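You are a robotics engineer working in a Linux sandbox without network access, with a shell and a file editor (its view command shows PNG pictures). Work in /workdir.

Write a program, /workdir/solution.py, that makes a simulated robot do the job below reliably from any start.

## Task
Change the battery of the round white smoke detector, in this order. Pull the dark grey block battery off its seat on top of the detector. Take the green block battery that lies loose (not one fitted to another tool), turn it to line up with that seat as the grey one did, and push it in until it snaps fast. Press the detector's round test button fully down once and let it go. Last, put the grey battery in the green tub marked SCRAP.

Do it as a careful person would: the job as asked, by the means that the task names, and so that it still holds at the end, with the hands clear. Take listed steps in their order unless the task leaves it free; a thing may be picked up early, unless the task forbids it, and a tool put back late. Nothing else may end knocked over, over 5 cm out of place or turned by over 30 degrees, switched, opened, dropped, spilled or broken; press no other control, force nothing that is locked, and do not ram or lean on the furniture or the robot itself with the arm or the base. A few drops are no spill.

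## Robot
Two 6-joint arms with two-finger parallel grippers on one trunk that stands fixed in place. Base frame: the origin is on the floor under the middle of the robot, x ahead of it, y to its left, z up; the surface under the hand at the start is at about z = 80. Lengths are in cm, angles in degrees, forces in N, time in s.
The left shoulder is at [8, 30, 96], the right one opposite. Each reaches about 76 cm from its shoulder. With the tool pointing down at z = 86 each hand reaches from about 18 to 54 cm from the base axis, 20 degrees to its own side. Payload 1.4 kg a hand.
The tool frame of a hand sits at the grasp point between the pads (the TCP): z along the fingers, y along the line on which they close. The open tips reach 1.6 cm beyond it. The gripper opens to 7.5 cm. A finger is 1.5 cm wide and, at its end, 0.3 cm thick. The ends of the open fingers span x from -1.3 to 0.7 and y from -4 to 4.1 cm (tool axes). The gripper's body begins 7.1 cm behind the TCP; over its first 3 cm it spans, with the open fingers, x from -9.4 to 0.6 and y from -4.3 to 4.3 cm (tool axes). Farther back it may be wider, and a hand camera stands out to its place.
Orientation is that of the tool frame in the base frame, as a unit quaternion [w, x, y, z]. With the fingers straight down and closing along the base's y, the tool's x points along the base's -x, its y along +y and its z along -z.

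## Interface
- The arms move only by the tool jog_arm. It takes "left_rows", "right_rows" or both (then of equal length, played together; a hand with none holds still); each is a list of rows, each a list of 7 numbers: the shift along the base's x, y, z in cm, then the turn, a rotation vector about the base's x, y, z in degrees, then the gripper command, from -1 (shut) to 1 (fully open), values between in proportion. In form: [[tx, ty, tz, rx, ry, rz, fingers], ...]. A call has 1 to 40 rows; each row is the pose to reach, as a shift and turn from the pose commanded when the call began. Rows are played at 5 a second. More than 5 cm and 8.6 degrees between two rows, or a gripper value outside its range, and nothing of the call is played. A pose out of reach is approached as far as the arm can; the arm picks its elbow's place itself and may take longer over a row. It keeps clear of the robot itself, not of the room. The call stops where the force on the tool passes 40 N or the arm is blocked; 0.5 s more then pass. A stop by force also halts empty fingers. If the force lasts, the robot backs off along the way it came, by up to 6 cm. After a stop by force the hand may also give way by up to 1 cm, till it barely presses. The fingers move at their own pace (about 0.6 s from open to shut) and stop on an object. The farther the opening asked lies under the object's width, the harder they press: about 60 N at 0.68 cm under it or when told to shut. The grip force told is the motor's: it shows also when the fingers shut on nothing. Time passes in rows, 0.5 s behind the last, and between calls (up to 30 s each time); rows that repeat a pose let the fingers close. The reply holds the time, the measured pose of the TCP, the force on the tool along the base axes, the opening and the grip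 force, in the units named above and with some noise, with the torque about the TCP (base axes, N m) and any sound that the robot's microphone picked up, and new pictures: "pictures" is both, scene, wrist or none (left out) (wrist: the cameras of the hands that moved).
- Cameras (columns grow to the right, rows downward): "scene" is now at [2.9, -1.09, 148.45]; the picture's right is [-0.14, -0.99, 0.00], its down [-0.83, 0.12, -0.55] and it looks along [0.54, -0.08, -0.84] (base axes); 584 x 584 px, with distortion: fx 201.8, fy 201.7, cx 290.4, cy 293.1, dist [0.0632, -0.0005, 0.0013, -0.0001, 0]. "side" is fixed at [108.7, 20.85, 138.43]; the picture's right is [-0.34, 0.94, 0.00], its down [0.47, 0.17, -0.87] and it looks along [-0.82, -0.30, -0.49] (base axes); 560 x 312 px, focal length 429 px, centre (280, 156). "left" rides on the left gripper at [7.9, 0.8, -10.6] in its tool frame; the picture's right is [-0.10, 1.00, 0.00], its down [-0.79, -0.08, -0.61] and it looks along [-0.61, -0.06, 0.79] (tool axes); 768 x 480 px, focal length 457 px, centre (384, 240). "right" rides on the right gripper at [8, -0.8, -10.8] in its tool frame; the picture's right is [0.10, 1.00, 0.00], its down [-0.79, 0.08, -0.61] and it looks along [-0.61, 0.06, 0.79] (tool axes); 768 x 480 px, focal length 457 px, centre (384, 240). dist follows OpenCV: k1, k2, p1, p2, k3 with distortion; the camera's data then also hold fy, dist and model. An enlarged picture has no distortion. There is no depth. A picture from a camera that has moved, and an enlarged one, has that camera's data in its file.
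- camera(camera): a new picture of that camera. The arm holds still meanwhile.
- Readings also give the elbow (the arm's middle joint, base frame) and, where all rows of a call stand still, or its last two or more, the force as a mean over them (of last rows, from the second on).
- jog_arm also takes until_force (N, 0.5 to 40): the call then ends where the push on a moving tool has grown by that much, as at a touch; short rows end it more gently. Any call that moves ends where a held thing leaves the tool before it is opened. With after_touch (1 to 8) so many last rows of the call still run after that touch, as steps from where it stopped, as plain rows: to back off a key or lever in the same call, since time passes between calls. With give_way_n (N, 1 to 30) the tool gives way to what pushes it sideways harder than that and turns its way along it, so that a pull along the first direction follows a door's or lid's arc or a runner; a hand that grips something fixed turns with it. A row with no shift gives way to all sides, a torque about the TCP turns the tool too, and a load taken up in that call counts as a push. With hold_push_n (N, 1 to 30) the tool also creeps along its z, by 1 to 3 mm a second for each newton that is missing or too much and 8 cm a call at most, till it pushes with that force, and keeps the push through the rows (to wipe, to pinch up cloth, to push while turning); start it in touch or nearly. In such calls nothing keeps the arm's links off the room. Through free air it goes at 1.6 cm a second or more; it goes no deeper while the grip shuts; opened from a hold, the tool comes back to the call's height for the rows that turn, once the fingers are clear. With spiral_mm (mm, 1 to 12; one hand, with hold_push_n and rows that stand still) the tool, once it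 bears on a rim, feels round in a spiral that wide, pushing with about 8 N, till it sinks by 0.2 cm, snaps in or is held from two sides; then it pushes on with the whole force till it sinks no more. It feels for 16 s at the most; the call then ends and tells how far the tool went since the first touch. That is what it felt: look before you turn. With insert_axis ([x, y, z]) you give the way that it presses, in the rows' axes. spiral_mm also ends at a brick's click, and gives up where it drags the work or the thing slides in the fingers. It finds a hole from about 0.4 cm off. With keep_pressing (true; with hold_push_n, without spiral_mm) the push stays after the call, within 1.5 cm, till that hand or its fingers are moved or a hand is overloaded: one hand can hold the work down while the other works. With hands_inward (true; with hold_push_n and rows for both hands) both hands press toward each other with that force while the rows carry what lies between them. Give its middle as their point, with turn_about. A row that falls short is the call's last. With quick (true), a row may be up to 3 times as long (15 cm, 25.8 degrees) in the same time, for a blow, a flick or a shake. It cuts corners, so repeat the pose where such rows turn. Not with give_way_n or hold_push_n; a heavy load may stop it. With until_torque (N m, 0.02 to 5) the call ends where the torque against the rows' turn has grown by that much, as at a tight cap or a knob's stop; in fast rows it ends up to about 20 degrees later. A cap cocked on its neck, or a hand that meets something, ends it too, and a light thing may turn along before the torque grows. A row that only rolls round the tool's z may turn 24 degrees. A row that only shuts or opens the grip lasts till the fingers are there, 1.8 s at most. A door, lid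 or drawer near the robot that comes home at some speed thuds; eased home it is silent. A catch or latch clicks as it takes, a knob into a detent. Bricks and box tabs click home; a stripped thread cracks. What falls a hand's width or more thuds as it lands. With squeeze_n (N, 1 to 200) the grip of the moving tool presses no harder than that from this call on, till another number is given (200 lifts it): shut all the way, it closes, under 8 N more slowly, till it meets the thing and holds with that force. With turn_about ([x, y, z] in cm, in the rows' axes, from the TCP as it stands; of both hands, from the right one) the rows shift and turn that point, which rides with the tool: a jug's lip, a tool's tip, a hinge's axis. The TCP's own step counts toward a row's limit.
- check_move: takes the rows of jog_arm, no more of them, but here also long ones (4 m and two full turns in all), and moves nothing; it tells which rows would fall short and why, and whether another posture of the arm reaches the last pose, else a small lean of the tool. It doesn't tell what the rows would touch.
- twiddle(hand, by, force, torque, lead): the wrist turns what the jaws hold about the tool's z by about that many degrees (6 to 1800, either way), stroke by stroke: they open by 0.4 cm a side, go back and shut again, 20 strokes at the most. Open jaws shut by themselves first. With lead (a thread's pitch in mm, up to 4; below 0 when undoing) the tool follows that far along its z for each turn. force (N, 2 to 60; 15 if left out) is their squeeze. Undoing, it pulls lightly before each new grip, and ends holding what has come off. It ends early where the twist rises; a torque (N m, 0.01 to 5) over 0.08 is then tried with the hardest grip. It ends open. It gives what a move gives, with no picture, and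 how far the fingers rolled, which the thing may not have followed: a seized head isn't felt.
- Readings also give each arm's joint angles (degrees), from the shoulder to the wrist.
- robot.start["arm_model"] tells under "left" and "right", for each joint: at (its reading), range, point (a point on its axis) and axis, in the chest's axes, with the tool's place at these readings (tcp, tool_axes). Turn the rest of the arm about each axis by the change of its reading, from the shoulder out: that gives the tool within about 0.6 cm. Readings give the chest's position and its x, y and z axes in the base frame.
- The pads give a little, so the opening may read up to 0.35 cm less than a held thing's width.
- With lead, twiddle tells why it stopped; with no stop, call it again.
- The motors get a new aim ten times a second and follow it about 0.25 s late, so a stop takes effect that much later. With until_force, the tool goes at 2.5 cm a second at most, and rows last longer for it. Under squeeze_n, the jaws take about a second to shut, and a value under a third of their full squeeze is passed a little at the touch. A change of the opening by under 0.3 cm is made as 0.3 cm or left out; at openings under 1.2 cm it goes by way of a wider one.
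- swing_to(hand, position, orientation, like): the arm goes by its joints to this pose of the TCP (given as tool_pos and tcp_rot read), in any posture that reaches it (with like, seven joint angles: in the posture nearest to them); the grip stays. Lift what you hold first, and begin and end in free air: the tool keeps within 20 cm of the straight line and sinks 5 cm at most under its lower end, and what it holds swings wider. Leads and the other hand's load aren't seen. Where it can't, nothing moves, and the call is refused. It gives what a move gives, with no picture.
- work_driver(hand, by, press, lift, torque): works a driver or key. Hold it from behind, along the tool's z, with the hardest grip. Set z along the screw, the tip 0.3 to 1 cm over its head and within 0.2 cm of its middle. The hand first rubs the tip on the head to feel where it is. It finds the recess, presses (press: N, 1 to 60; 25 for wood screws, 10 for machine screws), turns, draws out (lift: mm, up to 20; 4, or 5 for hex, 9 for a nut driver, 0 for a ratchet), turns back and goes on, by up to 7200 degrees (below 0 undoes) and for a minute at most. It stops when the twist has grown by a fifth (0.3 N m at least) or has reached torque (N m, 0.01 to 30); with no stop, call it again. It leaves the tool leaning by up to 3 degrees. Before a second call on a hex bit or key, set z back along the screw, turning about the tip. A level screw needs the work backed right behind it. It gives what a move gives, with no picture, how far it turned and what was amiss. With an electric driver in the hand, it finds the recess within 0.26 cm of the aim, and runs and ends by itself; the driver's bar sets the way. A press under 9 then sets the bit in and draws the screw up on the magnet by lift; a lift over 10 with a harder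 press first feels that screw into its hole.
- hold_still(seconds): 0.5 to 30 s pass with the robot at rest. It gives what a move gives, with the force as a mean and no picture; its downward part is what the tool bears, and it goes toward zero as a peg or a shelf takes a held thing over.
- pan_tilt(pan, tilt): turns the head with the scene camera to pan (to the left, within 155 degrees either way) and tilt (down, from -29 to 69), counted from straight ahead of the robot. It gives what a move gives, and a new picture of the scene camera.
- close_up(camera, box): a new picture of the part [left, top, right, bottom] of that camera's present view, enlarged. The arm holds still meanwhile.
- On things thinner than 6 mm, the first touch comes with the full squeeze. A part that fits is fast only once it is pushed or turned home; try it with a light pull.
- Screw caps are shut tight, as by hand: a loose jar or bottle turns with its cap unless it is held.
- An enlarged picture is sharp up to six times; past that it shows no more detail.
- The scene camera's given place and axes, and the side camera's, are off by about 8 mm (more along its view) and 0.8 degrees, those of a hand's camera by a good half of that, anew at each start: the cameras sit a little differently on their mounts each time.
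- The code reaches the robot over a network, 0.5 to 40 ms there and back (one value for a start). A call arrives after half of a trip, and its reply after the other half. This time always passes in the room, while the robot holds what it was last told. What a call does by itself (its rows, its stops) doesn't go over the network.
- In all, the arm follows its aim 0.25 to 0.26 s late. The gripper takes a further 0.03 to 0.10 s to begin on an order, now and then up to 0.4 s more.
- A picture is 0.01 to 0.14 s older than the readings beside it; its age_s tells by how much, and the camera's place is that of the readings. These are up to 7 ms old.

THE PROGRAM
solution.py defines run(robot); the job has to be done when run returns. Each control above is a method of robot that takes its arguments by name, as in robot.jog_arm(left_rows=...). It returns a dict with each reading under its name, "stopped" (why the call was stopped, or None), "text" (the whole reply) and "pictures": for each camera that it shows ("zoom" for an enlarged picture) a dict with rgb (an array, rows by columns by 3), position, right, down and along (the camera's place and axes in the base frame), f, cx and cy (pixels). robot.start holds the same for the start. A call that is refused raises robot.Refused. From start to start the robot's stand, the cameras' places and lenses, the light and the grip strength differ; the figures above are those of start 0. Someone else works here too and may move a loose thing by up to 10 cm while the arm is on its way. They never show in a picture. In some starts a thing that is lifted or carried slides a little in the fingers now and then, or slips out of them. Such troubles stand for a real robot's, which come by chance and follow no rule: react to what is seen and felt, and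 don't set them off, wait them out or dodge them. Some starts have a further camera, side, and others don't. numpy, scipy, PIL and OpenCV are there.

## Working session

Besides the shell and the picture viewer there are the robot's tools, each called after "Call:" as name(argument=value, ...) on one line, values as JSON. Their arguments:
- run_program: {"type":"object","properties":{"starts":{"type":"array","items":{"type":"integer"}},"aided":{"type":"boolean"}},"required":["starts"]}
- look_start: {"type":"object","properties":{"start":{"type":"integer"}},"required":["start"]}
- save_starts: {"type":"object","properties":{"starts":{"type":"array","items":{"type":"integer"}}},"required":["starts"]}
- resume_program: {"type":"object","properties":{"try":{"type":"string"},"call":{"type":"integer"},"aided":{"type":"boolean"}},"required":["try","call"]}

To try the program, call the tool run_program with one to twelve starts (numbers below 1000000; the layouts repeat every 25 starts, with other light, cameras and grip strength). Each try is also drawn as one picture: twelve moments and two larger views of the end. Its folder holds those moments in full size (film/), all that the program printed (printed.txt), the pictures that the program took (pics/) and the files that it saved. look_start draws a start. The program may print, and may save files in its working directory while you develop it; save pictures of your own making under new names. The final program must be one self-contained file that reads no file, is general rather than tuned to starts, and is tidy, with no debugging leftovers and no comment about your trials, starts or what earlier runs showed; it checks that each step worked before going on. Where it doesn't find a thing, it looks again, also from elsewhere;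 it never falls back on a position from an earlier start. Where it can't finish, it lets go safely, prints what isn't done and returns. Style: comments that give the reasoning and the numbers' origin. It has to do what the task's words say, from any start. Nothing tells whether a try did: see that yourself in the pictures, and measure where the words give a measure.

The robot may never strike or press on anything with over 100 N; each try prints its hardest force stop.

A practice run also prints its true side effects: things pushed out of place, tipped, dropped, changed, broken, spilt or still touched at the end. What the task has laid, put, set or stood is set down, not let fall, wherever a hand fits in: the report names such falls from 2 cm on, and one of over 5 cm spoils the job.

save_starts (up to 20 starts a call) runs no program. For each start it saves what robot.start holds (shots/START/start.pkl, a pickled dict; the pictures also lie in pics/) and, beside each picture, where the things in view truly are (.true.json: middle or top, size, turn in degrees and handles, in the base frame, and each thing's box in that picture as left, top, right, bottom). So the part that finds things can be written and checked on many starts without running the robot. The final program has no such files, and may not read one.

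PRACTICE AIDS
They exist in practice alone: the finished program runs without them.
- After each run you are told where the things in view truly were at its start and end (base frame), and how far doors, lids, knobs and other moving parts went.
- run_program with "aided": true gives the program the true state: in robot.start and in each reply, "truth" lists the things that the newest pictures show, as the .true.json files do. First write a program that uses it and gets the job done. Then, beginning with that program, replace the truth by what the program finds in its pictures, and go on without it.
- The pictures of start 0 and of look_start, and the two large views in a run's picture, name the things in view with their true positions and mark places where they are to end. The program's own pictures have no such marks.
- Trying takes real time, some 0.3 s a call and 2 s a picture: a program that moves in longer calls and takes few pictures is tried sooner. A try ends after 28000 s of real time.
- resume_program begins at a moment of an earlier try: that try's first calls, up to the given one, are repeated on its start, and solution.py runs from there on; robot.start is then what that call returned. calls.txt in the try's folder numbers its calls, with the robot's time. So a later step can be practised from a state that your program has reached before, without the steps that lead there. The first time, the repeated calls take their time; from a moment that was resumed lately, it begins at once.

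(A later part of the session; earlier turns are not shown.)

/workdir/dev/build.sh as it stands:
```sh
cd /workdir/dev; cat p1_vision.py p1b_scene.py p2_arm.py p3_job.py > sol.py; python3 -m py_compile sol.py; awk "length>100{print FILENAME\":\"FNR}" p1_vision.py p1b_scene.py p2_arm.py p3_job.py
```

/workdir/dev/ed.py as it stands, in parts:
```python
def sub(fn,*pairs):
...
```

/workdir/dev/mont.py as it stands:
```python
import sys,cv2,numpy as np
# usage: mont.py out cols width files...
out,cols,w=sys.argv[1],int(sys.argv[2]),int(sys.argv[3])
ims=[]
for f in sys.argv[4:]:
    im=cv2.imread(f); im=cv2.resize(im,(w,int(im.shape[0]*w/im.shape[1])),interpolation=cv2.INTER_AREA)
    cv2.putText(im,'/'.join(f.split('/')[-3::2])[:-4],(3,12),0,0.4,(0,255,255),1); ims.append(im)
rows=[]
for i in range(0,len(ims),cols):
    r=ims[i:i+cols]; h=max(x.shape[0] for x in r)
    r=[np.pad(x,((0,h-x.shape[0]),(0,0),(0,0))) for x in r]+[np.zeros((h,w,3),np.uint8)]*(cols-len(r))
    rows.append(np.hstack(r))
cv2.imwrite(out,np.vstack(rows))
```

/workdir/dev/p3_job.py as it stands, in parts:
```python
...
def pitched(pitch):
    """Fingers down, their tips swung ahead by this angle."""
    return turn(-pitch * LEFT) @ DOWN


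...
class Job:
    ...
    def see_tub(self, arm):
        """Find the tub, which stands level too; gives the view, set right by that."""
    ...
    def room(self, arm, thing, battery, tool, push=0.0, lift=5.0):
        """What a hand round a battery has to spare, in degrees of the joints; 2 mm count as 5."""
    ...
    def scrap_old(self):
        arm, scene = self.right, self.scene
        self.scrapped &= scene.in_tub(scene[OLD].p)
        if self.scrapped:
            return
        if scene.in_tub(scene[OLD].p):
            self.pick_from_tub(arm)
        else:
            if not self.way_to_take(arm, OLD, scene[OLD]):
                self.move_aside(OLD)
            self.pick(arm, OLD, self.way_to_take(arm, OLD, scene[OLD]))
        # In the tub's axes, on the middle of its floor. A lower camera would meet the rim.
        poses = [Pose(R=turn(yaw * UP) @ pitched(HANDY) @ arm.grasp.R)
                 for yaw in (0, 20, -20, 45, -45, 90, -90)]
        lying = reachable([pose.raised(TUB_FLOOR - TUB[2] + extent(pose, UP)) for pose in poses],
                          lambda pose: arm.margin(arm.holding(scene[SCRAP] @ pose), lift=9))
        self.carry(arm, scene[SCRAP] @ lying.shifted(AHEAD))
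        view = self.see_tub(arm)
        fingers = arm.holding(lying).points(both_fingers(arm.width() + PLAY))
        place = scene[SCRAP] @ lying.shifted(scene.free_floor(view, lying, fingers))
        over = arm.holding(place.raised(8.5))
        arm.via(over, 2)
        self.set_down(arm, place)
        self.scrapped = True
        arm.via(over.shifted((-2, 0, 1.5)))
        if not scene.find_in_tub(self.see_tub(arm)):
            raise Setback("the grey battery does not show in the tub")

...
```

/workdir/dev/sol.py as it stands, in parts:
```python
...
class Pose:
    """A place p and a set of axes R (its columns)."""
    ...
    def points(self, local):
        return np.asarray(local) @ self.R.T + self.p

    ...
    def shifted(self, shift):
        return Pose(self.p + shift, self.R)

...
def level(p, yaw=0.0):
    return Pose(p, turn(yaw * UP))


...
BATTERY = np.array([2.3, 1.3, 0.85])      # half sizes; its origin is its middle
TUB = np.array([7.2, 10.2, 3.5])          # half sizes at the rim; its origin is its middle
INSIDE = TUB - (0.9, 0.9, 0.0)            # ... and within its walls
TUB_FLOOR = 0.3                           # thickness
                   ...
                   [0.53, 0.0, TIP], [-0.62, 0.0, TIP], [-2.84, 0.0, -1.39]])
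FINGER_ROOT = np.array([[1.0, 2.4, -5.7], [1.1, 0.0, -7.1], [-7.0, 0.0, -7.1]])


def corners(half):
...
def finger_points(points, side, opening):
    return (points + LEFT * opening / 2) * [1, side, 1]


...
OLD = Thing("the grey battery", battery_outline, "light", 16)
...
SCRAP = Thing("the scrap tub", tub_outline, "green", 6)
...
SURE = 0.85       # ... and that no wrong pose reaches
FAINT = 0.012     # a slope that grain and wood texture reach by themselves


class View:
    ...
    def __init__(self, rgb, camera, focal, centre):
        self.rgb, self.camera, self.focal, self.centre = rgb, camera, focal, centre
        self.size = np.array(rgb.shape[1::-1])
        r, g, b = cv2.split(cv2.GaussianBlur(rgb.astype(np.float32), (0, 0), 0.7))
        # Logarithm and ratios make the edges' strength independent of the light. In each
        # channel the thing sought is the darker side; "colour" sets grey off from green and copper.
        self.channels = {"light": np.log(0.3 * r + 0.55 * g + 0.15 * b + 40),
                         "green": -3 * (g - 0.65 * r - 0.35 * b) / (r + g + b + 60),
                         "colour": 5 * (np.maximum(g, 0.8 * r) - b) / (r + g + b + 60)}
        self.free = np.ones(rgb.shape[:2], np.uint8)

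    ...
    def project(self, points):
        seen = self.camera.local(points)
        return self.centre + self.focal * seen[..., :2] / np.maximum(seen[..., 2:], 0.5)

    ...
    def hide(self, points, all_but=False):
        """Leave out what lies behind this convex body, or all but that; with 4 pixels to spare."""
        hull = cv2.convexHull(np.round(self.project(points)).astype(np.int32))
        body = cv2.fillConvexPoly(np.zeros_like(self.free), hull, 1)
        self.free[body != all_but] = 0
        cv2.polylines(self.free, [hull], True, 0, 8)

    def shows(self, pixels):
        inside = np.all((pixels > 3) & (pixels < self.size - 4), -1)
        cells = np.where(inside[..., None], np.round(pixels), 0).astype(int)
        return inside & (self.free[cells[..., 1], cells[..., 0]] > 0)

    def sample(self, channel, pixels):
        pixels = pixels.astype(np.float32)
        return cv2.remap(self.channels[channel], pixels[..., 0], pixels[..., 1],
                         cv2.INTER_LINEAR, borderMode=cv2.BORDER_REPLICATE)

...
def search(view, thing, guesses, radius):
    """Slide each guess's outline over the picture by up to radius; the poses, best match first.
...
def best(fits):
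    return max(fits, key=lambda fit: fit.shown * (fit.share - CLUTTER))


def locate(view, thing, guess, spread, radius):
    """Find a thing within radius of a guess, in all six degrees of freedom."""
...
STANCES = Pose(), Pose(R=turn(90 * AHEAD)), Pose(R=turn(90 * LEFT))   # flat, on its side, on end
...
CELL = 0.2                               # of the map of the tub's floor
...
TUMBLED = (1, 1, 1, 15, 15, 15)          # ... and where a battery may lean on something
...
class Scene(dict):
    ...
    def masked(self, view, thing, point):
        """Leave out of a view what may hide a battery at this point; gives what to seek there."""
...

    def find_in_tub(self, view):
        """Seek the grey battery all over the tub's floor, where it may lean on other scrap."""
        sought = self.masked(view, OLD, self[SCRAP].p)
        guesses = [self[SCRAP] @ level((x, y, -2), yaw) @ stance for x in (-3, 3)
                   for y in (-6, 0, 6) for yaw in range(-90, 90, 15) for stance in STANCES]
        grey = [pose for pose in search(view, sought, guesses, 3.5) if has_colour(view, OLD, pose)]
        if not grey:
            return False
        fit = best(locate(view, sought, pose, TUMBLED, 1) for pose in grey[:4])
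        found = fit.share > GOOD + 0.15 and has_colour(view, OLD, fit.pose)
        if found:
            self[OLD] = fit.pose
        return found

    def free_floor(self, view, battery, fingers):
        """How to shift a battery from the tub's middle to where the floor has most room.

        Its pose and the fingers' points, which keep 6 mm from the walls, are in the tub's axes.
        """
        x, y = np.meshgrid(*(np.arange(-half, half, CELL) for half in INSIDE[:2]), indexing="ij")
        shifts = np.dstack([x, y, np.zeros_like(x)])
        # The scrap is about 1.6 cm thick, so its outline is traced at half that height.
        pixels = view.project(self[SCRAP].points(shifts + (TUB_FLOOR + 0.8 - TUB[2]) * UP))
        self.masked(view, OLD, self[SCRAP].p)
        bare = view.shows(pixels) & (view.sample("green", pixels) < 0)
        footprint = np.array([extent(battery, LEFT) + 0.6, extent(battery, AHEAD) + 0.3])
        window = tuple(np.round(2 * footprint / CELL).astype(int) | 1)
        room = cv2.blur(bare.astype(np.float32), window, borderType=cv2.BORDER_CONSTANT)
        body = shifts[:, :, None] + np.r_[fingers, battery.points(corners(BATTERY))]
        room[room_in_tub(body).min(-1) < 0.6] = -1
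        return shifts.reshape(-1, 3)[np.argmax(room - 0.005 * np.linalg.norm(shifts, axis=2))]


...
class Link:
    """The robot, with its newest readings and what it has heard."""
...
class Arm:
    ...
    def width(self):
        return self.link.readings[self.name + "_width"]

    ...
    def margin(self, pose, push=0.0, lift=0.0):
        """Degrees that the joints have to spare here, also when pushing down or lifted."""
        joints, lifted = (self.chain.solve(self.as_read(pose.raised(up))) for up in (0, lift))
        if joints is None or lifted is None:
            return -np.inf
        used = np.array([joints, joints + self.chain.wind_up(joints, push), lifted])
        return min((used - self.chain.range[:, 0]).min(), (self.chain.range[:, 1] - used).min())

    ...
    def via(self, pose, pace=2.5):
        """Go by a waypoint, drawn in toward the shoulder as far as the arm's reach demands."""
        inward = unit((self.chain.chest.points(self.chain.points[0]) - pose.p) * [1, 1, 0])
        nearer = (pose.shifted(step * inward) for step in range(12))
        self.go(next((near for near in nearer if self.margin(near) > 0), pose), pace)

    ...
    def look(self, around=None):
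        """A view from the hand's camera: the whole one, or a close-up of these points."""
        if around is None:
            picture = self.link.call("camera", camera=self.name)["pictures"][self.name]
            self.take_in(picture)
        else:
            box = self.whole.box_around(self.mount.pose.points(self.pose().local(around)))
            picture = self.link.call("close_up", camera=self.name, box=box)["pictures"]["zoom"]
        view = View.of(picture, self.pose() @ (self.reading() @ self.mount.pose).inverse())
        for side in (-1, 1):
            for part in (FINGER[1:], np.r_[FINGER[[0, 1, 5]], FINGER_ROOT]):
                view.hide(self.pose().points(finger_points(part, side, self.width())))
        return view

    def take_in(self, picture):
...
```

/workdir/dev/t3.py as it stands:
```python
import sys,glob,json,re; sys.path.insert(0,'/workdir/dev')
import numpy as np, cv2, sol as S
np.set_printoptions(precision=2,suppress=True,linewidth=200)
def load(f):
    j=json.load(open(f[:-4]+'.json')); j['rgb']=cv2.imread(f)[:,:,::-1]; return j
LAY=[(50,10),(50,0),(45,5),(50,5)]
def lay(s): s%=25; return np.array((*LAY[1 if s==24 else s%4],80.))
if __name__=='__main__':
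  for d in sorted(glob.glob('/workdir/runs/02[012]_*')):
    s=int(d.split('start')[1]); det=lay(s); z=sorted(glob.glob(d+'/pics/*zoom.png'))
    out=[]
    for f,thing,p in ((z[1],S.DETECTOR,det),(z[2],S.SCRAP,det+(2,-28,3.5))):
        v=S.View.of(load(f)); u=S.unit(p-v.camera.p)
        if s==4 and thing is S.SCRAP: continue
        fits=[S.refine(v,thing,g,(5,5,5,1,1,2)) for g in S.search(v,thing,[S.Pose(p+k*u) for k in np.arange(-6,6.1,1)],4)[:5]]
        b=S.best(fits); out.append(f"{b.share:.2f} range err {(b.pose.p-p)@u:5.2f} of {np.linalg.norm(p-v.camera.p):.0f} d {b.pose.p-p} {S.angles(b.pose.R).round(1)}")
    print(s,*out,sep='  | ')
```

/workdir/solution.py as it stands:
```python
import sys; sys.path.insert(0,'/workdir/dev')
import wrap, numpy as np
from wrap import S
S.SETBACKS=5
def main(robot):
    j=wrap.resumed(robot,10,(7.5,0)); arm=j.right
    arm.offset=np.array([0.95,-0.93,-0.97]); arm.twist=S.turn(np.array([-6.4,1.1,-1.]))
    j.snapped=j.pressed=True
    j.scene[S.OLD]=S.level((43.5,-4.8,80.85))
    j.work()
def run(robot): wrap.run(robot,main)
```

View /workdir/view/a.jpg

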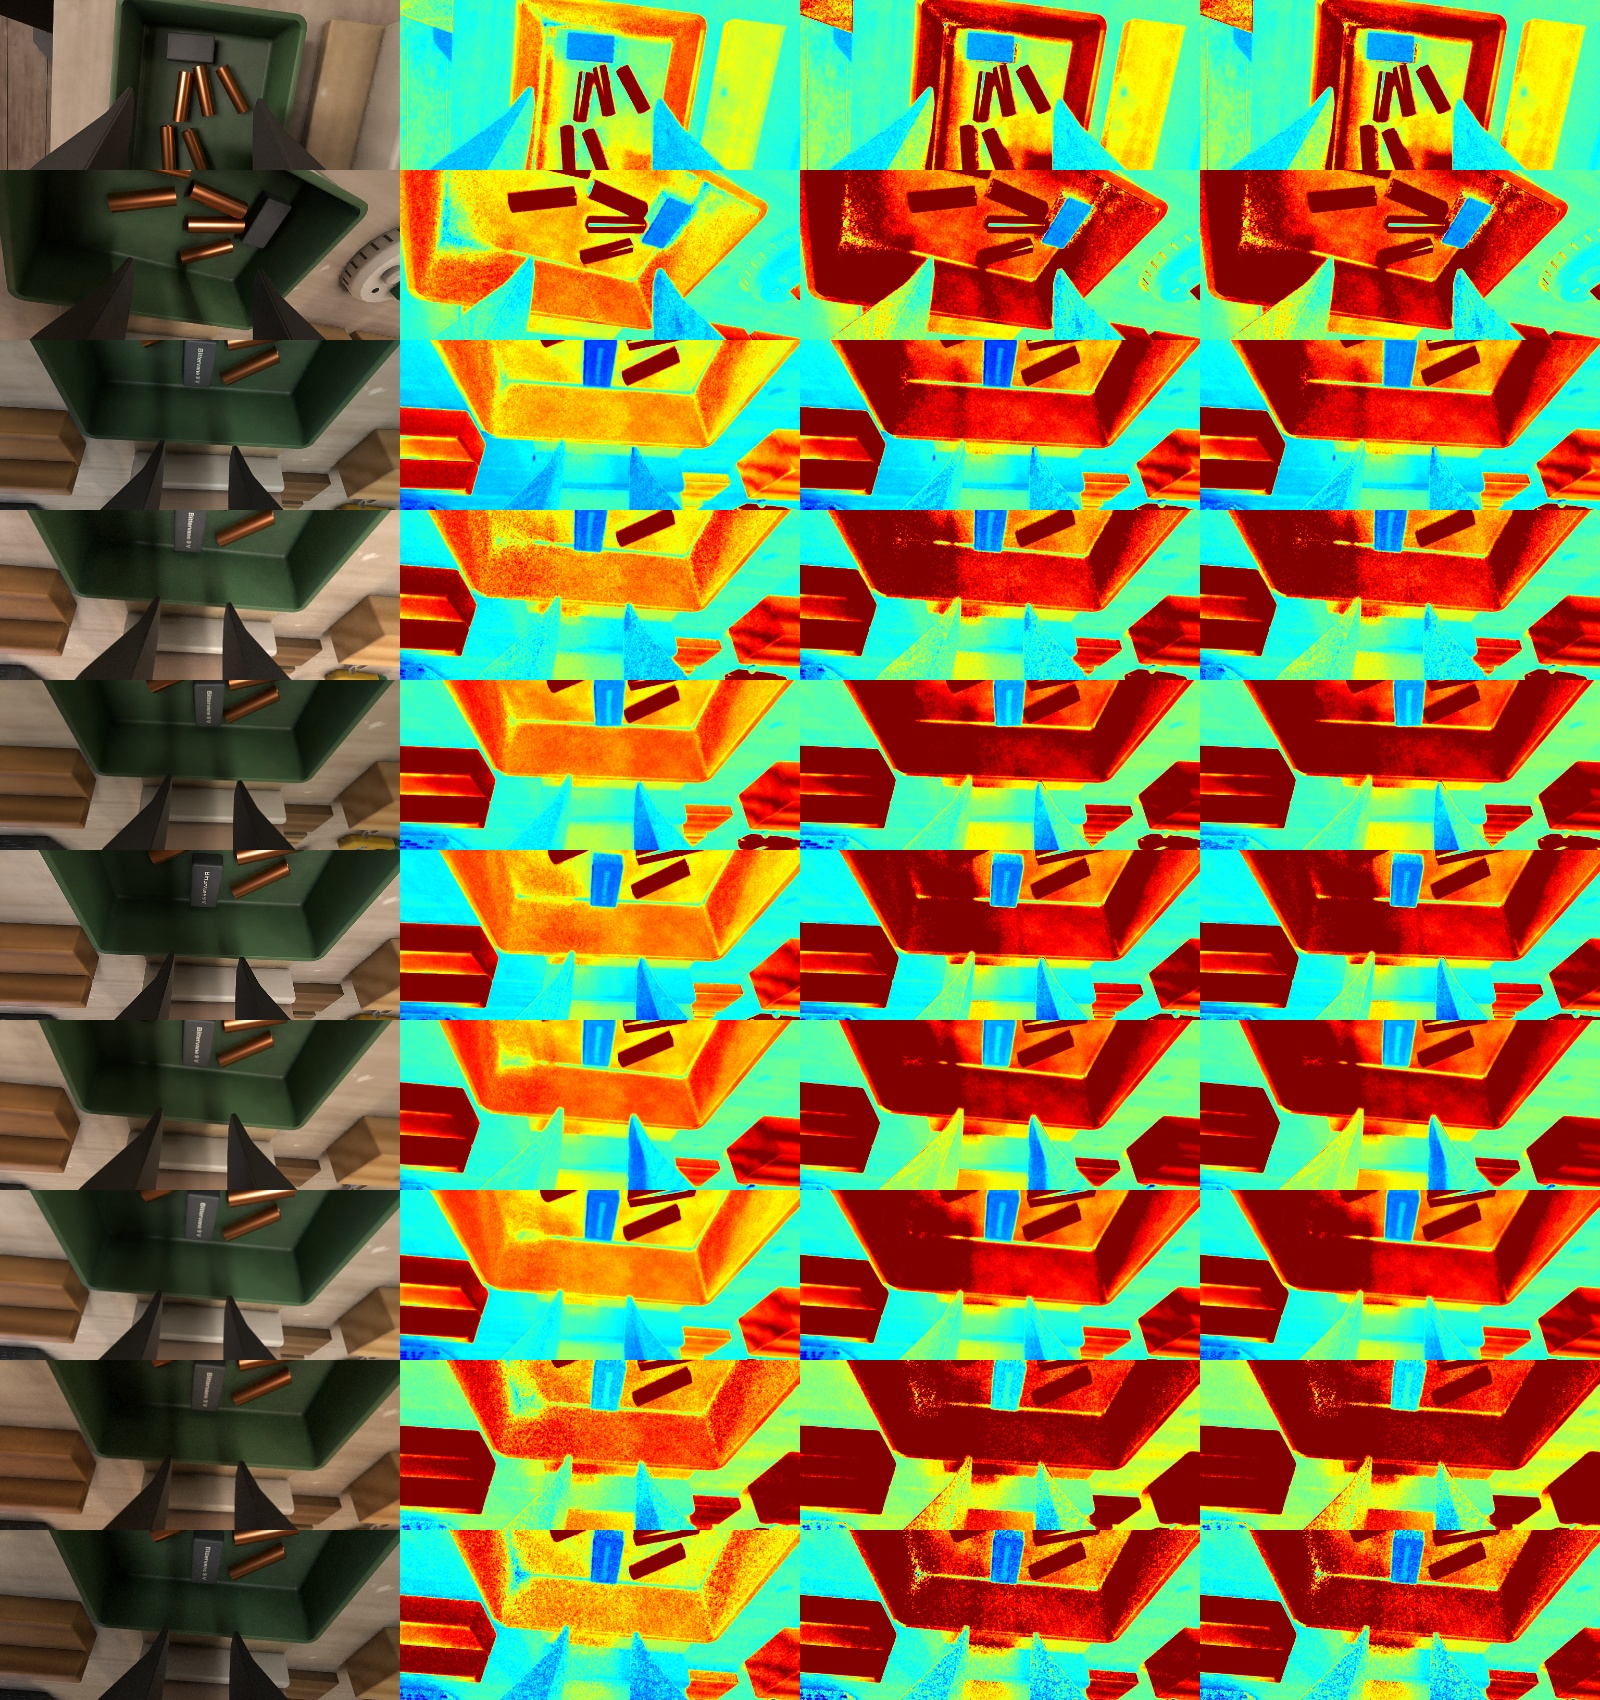

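```bash
cd /workdir/dev && python3 - <<'E'
from ed import sub
sub('p1_vision.py',
'''        self.channels = {"light": np.log(0.3 * r + 0.55 * g + 0.15 * b + 40),
                         "green": -3 * (g - 0.65 * r - 0.35 * b) / (r + g + b + 60),
                         "colour": 5 * (np.maximum(g, 0.8 * r) - b) / (r + g + b + 60)}''',
'''        colour = 5 * (np.maximum(g, 0.8 * r) - b) / (r + g + b + 15)
        self.channels = {"light": np.log(0.3 * r + 0.55 * g + 0.15 * b + 40),
                         "green": -3 * (g - 0.65 * r - 0.35 * b) / (r + g + b + 60),
                         "colour": np.minimum(colour, COLOURED)}''',
'''FAINT = 0.012     # a slope that grain and wood texture reach by themselves
''','''FAINT = 0.012     # a slope that grain and wood texture reach by themselves
COLOURED = 0.5    # the "colour" of the tub's floor; the grey battery's is under 0.2
''',
'''FINGER_ROOT = np.array([[1.0, 2.4, -5.7], [1.1, 0.0, -7.1], [-7.0, 0.0, -7.1]])
''','''FINGER_ROOT = np.array([[1.0, 2.4, -5.7], [1.1, 0.0, -7.1], [-7.0, 0.0, -7.1]])
RACKS = np.array([(x, y, z) for x, z in ((1, -6), (1, -8)) for y in (-6, 6)])    # that drive them
''')
sub('p2_arm.py',
'''                view.hide(self.pose().points(finger_points(part, side, self.width())))
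        return view''',
'''                view.hide(self.pose().points(finger_points(part, side, self.width())))
        view.hide(self.pose().points(RACKS))
        return view''')
sub('p1b_scene.py',
('''    def find_in_tub(self, view):''','''        footprint = np.array('''),
'''    def floor(self, view, channel, hidden):
        """A map of the tub's floor: its cells in the tub's axes, and how a channel reads there."""
        x, y = np.meshgrid(*(np.arange(-half, half, CELL) for half in INSIDE[:2]), indexing="ij")
        # The scrap is about 1.6 cm thick, so it is traced at half that height.
        cells = np.dstack([x, y, np.full_like(x, TUB_FLOOR + 0.8 - TUB[2])])
        pixels = view.project(self[SCRAP].points(cells))
        self.masked(view, OLD, self[SCRAP].p)
        return cells, np.where(view.shows(pixels), view.sample(channel, pixels), hidden)

    def grey_in_tub(self, view):
        """Where the tub's floor shows a grey patch as wide as a battery is thick; or None."""
        cells, colour = self.floor(view, "colour", COLOURED)
        colour = cv2.blur(colour, (int(2 * BATTERY[2] / CELL),) * 2)
        greyest = colour < min(colour.min() + 0.05, COLOURED / 2)
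        return self[SCRAP].points(np.median(cells[greyest], 0)) if greyest.any() else None

    def find_in_tub(self, view):
        """Find how the grey battery lies in the tub, where it may lean on other scrap."""
        point = self.grey_in_tub(view)
        if point is None:
            return False
        sought = self.masked(view, OLD, point)
        guesses = [level(point, yaw) @ stance for yaw in range(-90, 90, 10) for stance in STANCES]
        self[OLD] = best(locate(view, sought, pose, TUMBLED, 1)
                         for pose in search(view, sought, guesses, 2)[:4]).pose
        return True

    def free_floor(self, view, battery, fingers):
        """How to shift a battery from the tub's middle to where the floor has most room.

        Its pose and the fingers' points, which keep 6 mm from the walls, are in the tub's axes.
        """
        cells, green = self.floor(view, "green", 0.0)
        shifts, bare = cells * [1, 1, 0], green < 0
''')
sub('p3_job.py',
'''        arm.via(over.shifted((-2, 0, 1.5)))
        if not scene.find_in_tub(self.see_tub(arm)):
''','''        arm.via(over)
        arm.via(Pose(over.p + (-3, 0, 2), pitched(10)))        # from here the camera sees that spot
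        if scene.grey_in_tub(self.see_tub(arm)) is None:
''')
E
cat ed.py; sh build.sh; sed -n '/# In the tub/,/^# ------/p' sol.py
```

```text
def sub(fn,*pairs):
    s=open('/workdir/dev/'+fn).read()
    for a,b in zip(pairs[::2],pairs[1::2]):
        if isinstance(a,tuple):
            i=s.index(a[0]); j=s.index(a[1],i); s=s[:i]+b+s[j:]
        else:
            assert s.count(a)==1,(s.count(a),a); s=s.replace(a,b)
    open('/workdir/dev/'+fn,'w').write(s)
    # In the tub

    def floor(self, view, channel, hidden):
        """A map of the tub's floor: its cells in the tub's axes, and how a channel reads there."""
        x, y = np.meshgrid(*(np.arange(-half, half, CELL) for half in INSIDE[:2]), indexing="ij")
        # The scrap is about 1.6 cm thick, so it is traced at half that height.
        cells = np.dstack([x, y, np.full_like(x, TUB_FLOOR + 0.8 - TUB[2])])
        pixels = view.project(self[SCRAP].points(cells))
        self.masked(view, OLD, self[SCRAP].p)
        return cells, np.where(view.shows(pixels), view.sample(channel, pixels), hidden)

    def grey_in_tub(self, view):
        """Where the tub's floor shows a grey patch as wide as a battery is thick; or None."""
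        cells, colour = self.floor(view, "colour", COLOURED)
        colour = cv2.blur(colour, (int(2 * BATTERY[2] / CELL),) * 2)
        greyest = colour < min(colour.min() + 0.05, COLOURED / 2)
        return self[SCRAP].points(np.median(cells[greyest], 0)) if greyest.any() else None

    def find_in_tub(self, view):
        """Find how the grey battery lies in the tub, where it may lean on other scrap."""
        point = self.grey_in_tub(view)
        if point is None:
            return False
        sought = self.masked(view, OLD, point)
        guesses = [level(point, yaw) @ stance for yaw in range(-90, 90, 10) for stance in STANCES]
        self[OLD] = best(locate(view, sought, pose, TUMBLED, 1)
                         for pose in search(view, sought, guesses, 2)[:4]).pose
        return True

    def free_floor(self, view, battery, fingers):
        """How to shift a battery from the tub's middle to where the floor has most room.

        Its pose and the fingers' points, which keep 6 mm from the walls, are in the tub's axes.
        """
        cells, green = self.floor(view, "green", 0.0)
        shifts, bare = cells * [1, 1, 0], green < 0
        footprint = np.array([extent(battery, LEFT) + 0.6, extent(battery, AHEAD) + 0.3])
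        window = tuple(np.round(2 * footprint / CELL).astype(int) | 1)
        room = cv2.blur(bare.astype(np.float32), window, borderType=cv2.BORDER_CONSTANT)
        body = shifts[:, :, None] + np.r_[fingers, battery.points(corners(BATTERY))]
        room[room_in_tub(body).min(-1) < 0.6] = -1
        return shifts.reshape(-1, 3)[np.argmax(room - 0.005 * np.linalg.norm(shifts, axis=2))]


# ---------------------------------------------------------------------------------------- arms
        # In the tub's axes, on the middle of its floor. A lower camera would meet the rim.
        poses = [Pose(R=turn(yaw * UP) @ pitched(HANDY) @ arm.grasp.R)
                 for yaw in (0, 20, -20, 45, -45, 90, -90)]
        lying = reachable([pose.raised(TUB_FLOOR - TUB[2] + extent(pose, UP)) for pose in poses],
                          lambda pose: arm.margin(arm.holding(scene[SCRAP] @ pose), lift=9))
        self.carry(arm, scene[SCRAP] @ lying.shifted(AHEAD))
        view = self.see_tub(arm)
        fingers = arm.holding(lying).points(both_fingers(arm.width() + PLAY))
        place = scene[SCRAP] @ lying.shifted(scene.free_floor(view, lying, fingers))
        over = arm.holding(place.raised(8.5))
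        arm.via(over, 2)
        self.set_down(arm, place)
        self.scrapped = True
        arm.via(over)
        arm.via(Pose(over.p + (-3, 0, 2), pitched(10)))        # from here the camera sees that spot
        if scene.grey_in_tub(self.see_tub(arm)) is None:
            raise Setback("the grey battery does not show in the tub")

    # The whole

    def let_go(self):
        """Take any push off, and put a held battery back where it came from."""
        for arm in self.arms:
            if np.linalg.norm(arm.aim.p - arm.reading().p) > 1.5:
                arm.command(arm.reading())
        for arm in self.arms:
            if not arm.held:
                if arm.opening == 0 and arm.width() > 1:
                    arm.fingers(min(arm.width() + PLAY, OPEN))
            elif np.linalg.norm(self.scene[arm.held].p - arm.load().p) < 0.5:
                self.release(arm)
            else:
                self.carry(arm, self.scene[arm.held])
                self.set_down(arm, self.scene[arm.held])

    def work(self):
        steps = [("pull off the grey battery", self.take_off_old),
                 ("snap in the green battery", self.fit_new),
                 ("press the test button", self.press_button),
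                 ("put the grey battery in the tub", self.scrap_old)]
        surveyed, setbacks = False, 0
        while steps and setbacks < SETBACKS:
            try:
                self.let_go()
                if not surveyed:
                    self.survey()
                    surveyed = True
                steps[0][1]()
                print("done:", steps.pop(0)[0])
            except (Setback, ValueError, cv2.error) as setback:    # the last two: a useless picture
                print("setback:", setback)
                surveyed, setbacks = surveyed and isinstance(setback, Surprise), setbacks + 1
        try:
            self.let_go()
            for arm in self.arms:
                self.retire(arm)
        except Setback as setback:
            print("setback:", setback)
        for name, _ in steps:
            print("NOT DONE:", name)


def run(robot):
    Job(robot).work()
```

```bash
cd /workdir && cat solution.py | head -3
```

```text
import sys; sys.path.insert(0,'/workdir/dev')
import wrap, numpy as np
from wrap import S
```

Call:
resume_program(try="023_start10", call=144, aided=true)

```text
start 10: the program ran to its end; ended at 276 s after 84 calls; force stops 0; side effects: old cell was dropped, not set down; grey block battery was let fall 8 cm into its place; picture: runs/031_start10/film.png
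truly, at the start (base frame, cm): smoke detector middle [45.0, 5.0, 81.5], turned 0.0 degrees; smoke detector test button middle [45.0, 2.8, 83.4], slid to -0.0 (shut 0.0, open 0.4); grey block battery middle [45.0, 7.0, 83.9], turned 0.0 degrees; green offcut tub middle [47.0, -23.0, 83.5], turned -90.0 degrees; green block battery middle [45.0, 18.0, 80.8], turned 0.0 degrees; pipe offcut middle [44.2, -26.0, 81.1], turned -81.0 degrees; pipe offcut middle [47.2, -25.9, 81.1], turned -63.0 degrees; pipe offcut middle [44.2, -19.0, 81.1], turned -90.0 degrees; pipe offcut middle [47.2, -18.9, 81.1], turned -72.0 degrees; pipe offcut middle [50.2, -18.9, 81.1], turned -54.0 degrees; fixing batten middle [63.0, 32.0, 82.2], turned -90.0 degrees; stud offcut middle [63.0, 7.0, 83.1], turned -90.0 degrees; skirting sample middle [62.5, -21.0, 85.9], turned -90.0 degrees; oak moulding middle [62.0, -44.0, 84.0], turned -90.0 degrees; claw hammer middle [75.8, 26.3, 81.6], turned -90.0 degrees; drill driver chuck middle [78.7, 41.0, 100.7], turned to -0.0 degrees (shut 0.0, open 360.0)
truly, at the end (base frame, cm): smoke detector middle [45.0, 5.1, 81.5], turned 1.0 degrees; smoke detector test button middle [45.0, 2.9, 83.4], slid to -0.0 (shut 0.0, open 0.4); grey block battery middle [45.4, -15.4, 81.2], turned 3.0 degrees; green offcut tub middle [47.0, -23.0, 83.5], turned -90.0 degrees; pipe offcut middle [44.2, -26.0, 81.2], turned -81.0 degrees; pipe offcut middle [47.2, -25.9, 81.2], turned -63.0 degrees; pipe offcut middle [45.1, -20.3, 81.1], turned -91.0 degrees; left screw head middle [63.0, 42.0, 86.6], turned to -0.0 degrees (shut 0.0, open 360.0); pipe offcut middle [47.2, -19.4, 81.1], turned -72.0 degrees; left screw middle [63.0, 42.0, 85.3], slid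 to -0.0 (shut 0.0, open 2.2); middle screw head middle [63.0, 32.0, 86.6], turned to -0.0 degrees (shut 0.0, open 360.0); middle screw middle [63.0, 32.0, 85.3], slid to -0.0 (shut 0.0, open 2.2); pipe offcut middle [50.2, -18.9, 81.2], turned -54.0 degrees; fixing batten middle [63.0, 32.0, 82.2], turned -90.0 degrees; oak moulding middle [62.0, -44.0, 84.0], turned -90.0 degrees; green block battery middle [45.0, 7.1, 83.9], turned 0.0 degrees
truly, parts that move: smoke detector test button slides from 0 (shut) to 4 (open) mm: -0 at the start, -0 to -0 on the way, -0 at the end; drill driver chuck turns from 0 (shut) to 360 (open) degrees: -0 at the start, -0 to -0 on the way, -0 at the end; proud nail slides from 0 (shut) to 16 (open) mm: 0 at the start, 0 to 0 on the way, 0 at the end; fluted dowel slides from 0 (shut) to 25 (open) mm: 0 at the start, 0 to 0 on the way, 0 at the end; left screw head turns from 0 (shut) to 360 (open) degrees: -0 at the start, -0 to -0 on the way, -0 at the end; left screw slides from 0 (shut) to 22 (open) mm: -0 at the start, -0 to -0 on the way, -0 at the end; middle screw head turns from 0 (shut) to 360 (open) degrees: -0 at the start, -0 to -0 on the way, -0 at the end; middle screw slides from 0 (shut) to 22 (open) mm: -0 at the start, -0 to -0 on the way, -0 at the end
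done: pull off the grey battery
done: snap in the green battery
done: press the test button
setback: the grey battery lies at another angle
setback: the grey battery fell into the tub, where the fingers cannot get at it
setback: the right hand does not get to its place
setback: the grey battery fell into the tub, where the fingers cannot get at it
setback: the right hand does not get to its place
NOT DONE: put the grey battery in the tub
```

```bash
cd /workdir && grep -v -e mount -e let_go -e done: -e 'above' -e 'fit_new' -e press_button runs/031_start10/log.txt | cut -c1-215 | head -50
```

```text
[1 t173] survey []
[7 t177]   locate grey battery 0.73/1.00 [66.45 17.24 81.87] [  3.2 -13.5  -3.2] d [  0.6  -0.2   0.6   3.  -13.3  -3.4] | true [45.4, -15.4, 81.2] y3.0 t180 o004
[8 t177]   locate grey battery 0.70/1.00 [66.94 17.34 81.47] [  1.5 -10.6  -2.4] d [  0.4  -0.1   0.3   1.5 -10.4  -2.1] | true [45.4, -15.4, 81.2] y3.0 t180 o006
[11 t177] peer_into_tub []
[13 t187]   locate scrap tub 0.97/0.32 [ 48.38 -24.77  83.26] [-1.   0.4 -0.2] d [ 0.8 -1.9 -0.2 -1.   0.4 -0.5] | true [47.0, -23.0, 83.5] y-90.0 t0 o011
[13 t187]     align right [ 0.88 -1.09 -0.68] [-5.4  0.7 -1. ]
[13 t187]   locate grey battery 0.88/1.00 [ 46.93 -17.29  81.9 ] [ 5.1 12.2  1. ] d [-0.1  0.   0.8  5.1 11.6  0.9] | true [45.4, -15.4, 81.2] y3.0 t180 o012
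[13 t187]   locate grey battery 0.89/1.00 [ 46.95 -17.33  81.8 ] [ 1.4 15.8  1.4] d [-0.1 -0.   0.7 -0.  15.3 -8.5] | true [45.4, -15.4, 81.2] y3.0 t180 o013
[13 t187]   locate grey battery 0.88/1.00 [ 46.95 -17.32  81.8 ] [ 2.  15.6  1.3] d [-0.1 -0.   0.7  3.4 14.8 11.2] | true [45.4, -15.4, 81.2] y3.0 t180 o014
[13 t187]   locate grey battery 0.65/1.00 [ 48.15 -17.26  80.85] [ 0.8 70.   2.6] d [ -0.3   0.2  -0.3   4.7 -17.1  -8.2] | true [45.4, -15.4, 81.2] y3.0 t180 o015
[13 t187]     find_in_tub True [ 46.95 -17.33  81.8 ] [45.4, -15.4, 81.2] y3.0 t180
[15 t192]     oriented [45.46  7.68 83.85] [ 0.  -0.   0.5]
[15 t192] scrap_old []
[15 t192] pick_from_tub ['right']
[17 t198]   locate scrap tub 1.00/0.51 [ 48.15 -23.85  83.04] [-2.  -1.9 -0.8] d [-0.2  0.9 -0.5 -2.  -1.9 -0.7] | true [47.0, -23.0, 83.5] y-90.0 t0 o017
[17 t198]     align right [ 1.18 -1.4  -0.24] [-3.4  2.6 -0.9]
[18 t198]   locate grey battery 0.56/1.00 [ 46.57 -15.98  81.38] [ 1.3 15.1  1.8] d [-0.2  0.4 -0.4  0.  -0.7  0.9] | true [45.4, -15.4, 81.2] y3.0 t180 o018
[18 t198]   locate grey battery 0.72/1.00 [ 46.66 -16.2   81.34] [-7.3 -0.4  1.1] d [ -0.1   0.2  -0.5  -8.5 -16.2   1.2] | true [45.4, -15.4, 81.2] y3.0 t180 o019
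[18 t198]   locate grey battery 0.70/1.00 [ 46.58 -15.94  81.07] [107.6   9.3   1.3] d [ -0.2   0.5  -0.7  17.  -10.7   3.2] | true [45.4, -15.4, 81.2] y3.0 t180 o020
[18 t198]   locate grey battery 0.00/0.00 [ 46.12 -19.3   76.81] [  8.5  88.6 -10.9] d [ -0.7  -2.9  -5.   -4.7 -16.6 -12.9] | true [45.4, -15.4, 81.2] y3.0 t180 o021
[18 t198] >> setback: the grey battery lies at another angle
[19 t200] scrap_old []
[19 t200] pick_from_tub ['right']
[19 t200] >> setback: the grey battery fell into the tub, where the fingers cannot get at it
[20 t201] survey []
[26 t205]   locate grey battery 0.75/1.00 [66.69 17.25 81.82] [ 3.3 -4.2 -1.4] d [ 0.7 -0.1  0.6  3.2 -4.2 -1.6] | true [45.4, -15.4, 81.2] y3.0 t180 o025
[28 t205]   locate grey battery 0.70/1.00 [66.4  17.45 81.02] [ 0.1 -9.7 -2. ] d [ 0.1 -0.   0.   0.1 -9.6 -2.4] | true [45.4, -15.4, 81.2] y3.0 t180 o028
[30 t205] peer_into_tub []
[32 t214]   locate scrap tub 1.00/0.45 [ 48.33 -22.83  83.8 ] [-1.4 -0.  -1.7] d [ 0.8  0.   0.3 -1.4 -0.  -2. ] | true [47.0, -23.0, 83.5] y-90.0 t0 o032
[32 t214]     align right [ 1.18 -1.6  -0.55] [-2.   2.6 -0.9]
[32 t214]   locate grey battery 0.94/1.00 [ 46.89 -17.33  81.48] [ 2.6 10.7  1.8] d [-0.1 -0.   0.4  3.1 10.7  1.8] | true [45.4, -15.4, 81.2] y3.0 t180 o033
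[32 t214]   locate grey battery 1.00/1.00 [ 46.91 -17.14  80.48] [7.7 4.7 1.4] d [-0.1  0.2 -0.6  8.7  4.1 11.4] | true [45.4, -15.4, 81.2] y3.0 t180 o034
[32 t214]   locate grey battery 1.00/1.00 [ 46.9  -17.11  80.57] [13.   5.4  1.7] d [-0.1  0.2 -0.5 13.1  6.5 -8.3] | true [45.4, -15.4, 81.2] y3.0 t180 o035
[32 t214]   locate grey battery 0.65/1.00 [ 47.96 -17.12  80.42] [ 5.8 68.5  5.3] d [ -0.5   0.5  -0.6   8.5 -18.    0.7] | true [45.4, -15.4, 81.2] y3.0 t180 o036
[32 t214]     find_in_tub True [ 46.91 -17.14  80.48] [45.4, -15.4, 81.2] y3.0 t180
[34 t218]     oriented [45.46  7.68 83.85] [ 0.  -0.   0.4]
[34 t218] scrap_old []
[34 t218] pick_from_tub ['right']
[36 t221]   locate scrap tub 1.00/0.45 [ 48.4  -23.63  83.15] [ 2.1 -1.  -0.6] d [ 0.1 -0.8 -0.4  2.1 -1.1  1.1] | true [47.0, -23.0, 83.5] y-90.0 t0 o038
[36 t221]     align right [ 1.33 -1.31 -0.27] [-4.1  3.6 -0.9]
[37 t221]   locate grey battery 0.99/0.78 [ 47.18 -15.9   80.94] [7.3 4.3 2.4] d [ 0.3  2.1  0.5 -0.4 -0.5 -0.1] | true [45.4, -15.4, 81.2] y3.0 t180 o039
[43 t228] >> setback: the right hand does not get to its place
[44 t229] survey []
[49 t232]   locate grey battery 1.00/0.32 [ 44.31 -19.59  80.62] [ 69.9 -68.3 -70.9] d [ 0.1 -0.9  0.3  1.6  0.6  0.8] | true [45.4, -15.4, 81.2] y3.0 t180 o042
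[50 t232]   locate grey battery 0.76/1.00 [66.52 17.25 81.82] [  2.9 -13.5  -3.2] d [  0.6  -0.1   0.6   2.8 -13.3  -3.4] | true [45.4, -15.4, 81.2] y3.0 t180 o044
[51 t232]   locate grey battery 0.72/1.00 [67.02 17.37 81.36] [  1.  -11.6  -2.8] d [  0.4  -0.1   0.3   1.1 -11.5  -2.9] | true [45.4, -15.4, 81.2] y3.0 t180 o046
[54 t232] peer_into_tub []
[56 t241]   locate scrap tub 1.00/0.45 [ 48.33 -22.82  83.71] [-2.1 -0.  -1.7] d [ 0.8  0.   0.2 -2.1 -0.  -2. ] | true [47.0, -23.0, 83.5] y-90.0 t0 o051
[56 t241]     align right [ 1.32 -1.63 -0.5 ] [-2.   3.6 -0.8]
[56 t241]   locate grey battery 0.99/1.00 [ 46.93 -17.45  81.15] [-11.8  -0.9   1.5] d [  0.1  -0.    0.1 -10.9  -1.1   1.5] | true [45.4, -15.4, 81.2] y3.0 t180 o052
```

```bash
cd /workdir && d=runs/031_start10; python3 dev/mont.py view/a.jpg 3 520 $d/o011.jpg $d/o014.jpg $d/o017.jpg $d/o019.jpg $d/o032.jpg $d/o034.jpg $d/o038.jpg $d/o039.jpg $d/film/$(ls $d/film | sed -n 5p); ls $d/film
```

```text
00_171s.png
01_174s.png
02_187s.png
03_198s.png
04_209s.png
05_221s.png
06_221s.png
07_233s.png
08_246s.png
09_262s.png
10_276s.png
11_276s.png
```

View /workdir/view/a.jpg

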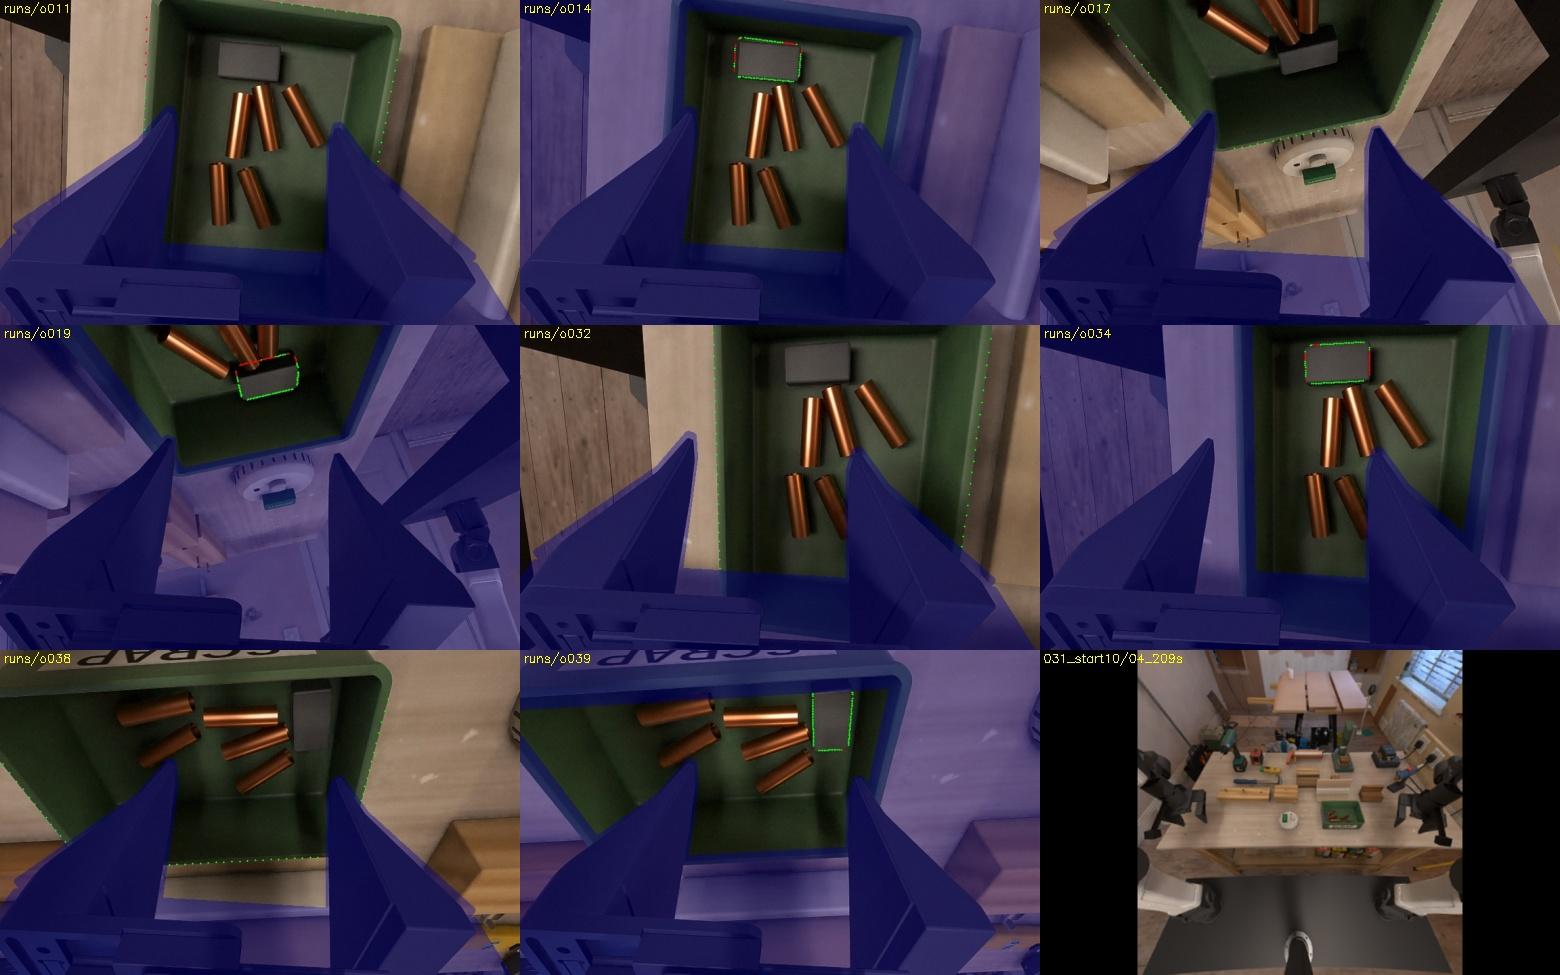

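```bash
cd /workdir/dev && cat > t10.py <<'E'
from t3 import *
import pickle
s0=pickle.load(open('/workdir/shots/0/start.pkl','rb'))
class R: start=s0
arm=S.Arm(S.Link(R),'right')
for det in LAY:
    tub=np.array([det[0]+2,det[1]-28,83.5])
    for yaw in (-90,90):
        out=[]
        for pitch in (-20,-10,0,10):
            for h in (18,22):
                # camera placed so that the near rim is 4 deg inside the picture's edge
                ang=np.radians(10+pitch+5); cam=np.array([-10.2-h*np.tan(ang),0,3.5+h])
                T=S.pitched(pitch); tcp=cam-T@np.array([8,0,-10.8])
                out.append(f"p{pitch} h{h} {tcp[[0,2]].round(1)}:{arm.margin(S.level(tub,yaw)@S.Pose(tcp,T)):.0f}")
        print(det,yaw,*out)
E
python3 t10.py
```

```text
(50, 10) -90 p-20 h18 [-4.8  8.6]:17 p-20 h22 [-4.5 12.6]:7 p-10 h18 [-5.8  9.5]:8 p-10 h22 [-6.1 13.5]:-5 p0 h18 [-7.  10.7]:-8 p0 h22 [-8.1 14.7]:-inf p10 h18 [-8.8 12.3]:-inf p10 h22 [-10.7  16.3]:-inf
(50, 10) 90 p-20 h18 [-4.8  8.6]:-7 p-20 h22 [-4.5 12.6]:-inf p-10 h18 [-5.8  9.5]:-2 p-10 h22 [-6.1 13.5]:-inf p0 h18 [-7.  10.7]:-0 p0 h22 [-8.1 14.7]:-inf p10 h18 [-8.8 12.3]:-3 p10 h22 [-10.7  16.3]:-inf
(50, 0) -90 p-20 h18 [-4.8  8.6]:12 p-20 h22 [-4.5 12.6]:2 p-10 h18 [-5.8  9.5]:9 p-10 h22 [-6.1 13.5]:-2 p0 h18 [-7.  10.7]:2 p0 h22 [-8.1 14.7]:-15 p10 h18 [-8.8 12.3]:-12 p10 h22 [-10.7  16.3]:-inf
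(50, 0) 90 p-20 h18 [-4.8  8.6]:8 p-20 h22 [-4.5 12.6]:-2 p-10 h18 [-5.8  9.5]:7 p-10 h22 [-6.1 13.5]:-4 p0 h18 [-7.  10.7]:3 p0 h22 [-8.1 14.7]:-12 p10 h18 [-8.8 12.3]:-7 p10 h22 [-10.7  16.3]:-inf
(45, 5) -90 p-20 h18 [-4.8  8.6]:23 p-20 h22 [-4.5 12.6]:15 p-10 h18 [-5.8  9.5]:18 p-10 h22 [-6.1 13.5]:9 p0 h18 [-7.  10.7]:11 p0 h22 [-8.1 14.7]:0 p10 h18 [-8.8 12.3]:-1 p10 h22 [-10.7  16.3]:-17
(45, 5) 90 p-20 h18 [-4.8  8.6]:13 p-20 h22 [-4.5 12.6]:4 p-10 h18 [-5.8  9.5]:14 p-10 h22 [-6.1 13.5]:5 p0 h18 [-7.  10.7]:12 p0 h22 [-8.1 14.7]:3 p10 h18 [-8.8 12.3]:8 p10 h22 [-10.7  16.3]:-3
(50, 5) -90 p-20 h18 [-4.8  8.6]:15 p-20 h22 [-4.5 12.6]:5 p-10 h18 [-5.8  9.5]:9 p-10 h22 [-6.1 13.5]:-2 p0 h18 [-7.  10.7]:-1 p0 h22 [-8.1 14.7]:-inf p10 h18 [-8.8 12.3]:-inf p10 h22 [-10.7  16.3]:-inf
(50, 5) 90 p-20 h18 [-4.8  8.6]:3 p-20 h22 [-4.5 12.6]:-10 p-10 h18 [-5.8  9.5]:4 p-10 h22 [-6.1 13.5]:-8 p0 h18 [-7.  10.7]:2 p0 h22 [-8.1 14.7]:-13 p10 h18 [-8.8 12.3]:-4 p10 h22 [-10.7  16.3]:-inf
```

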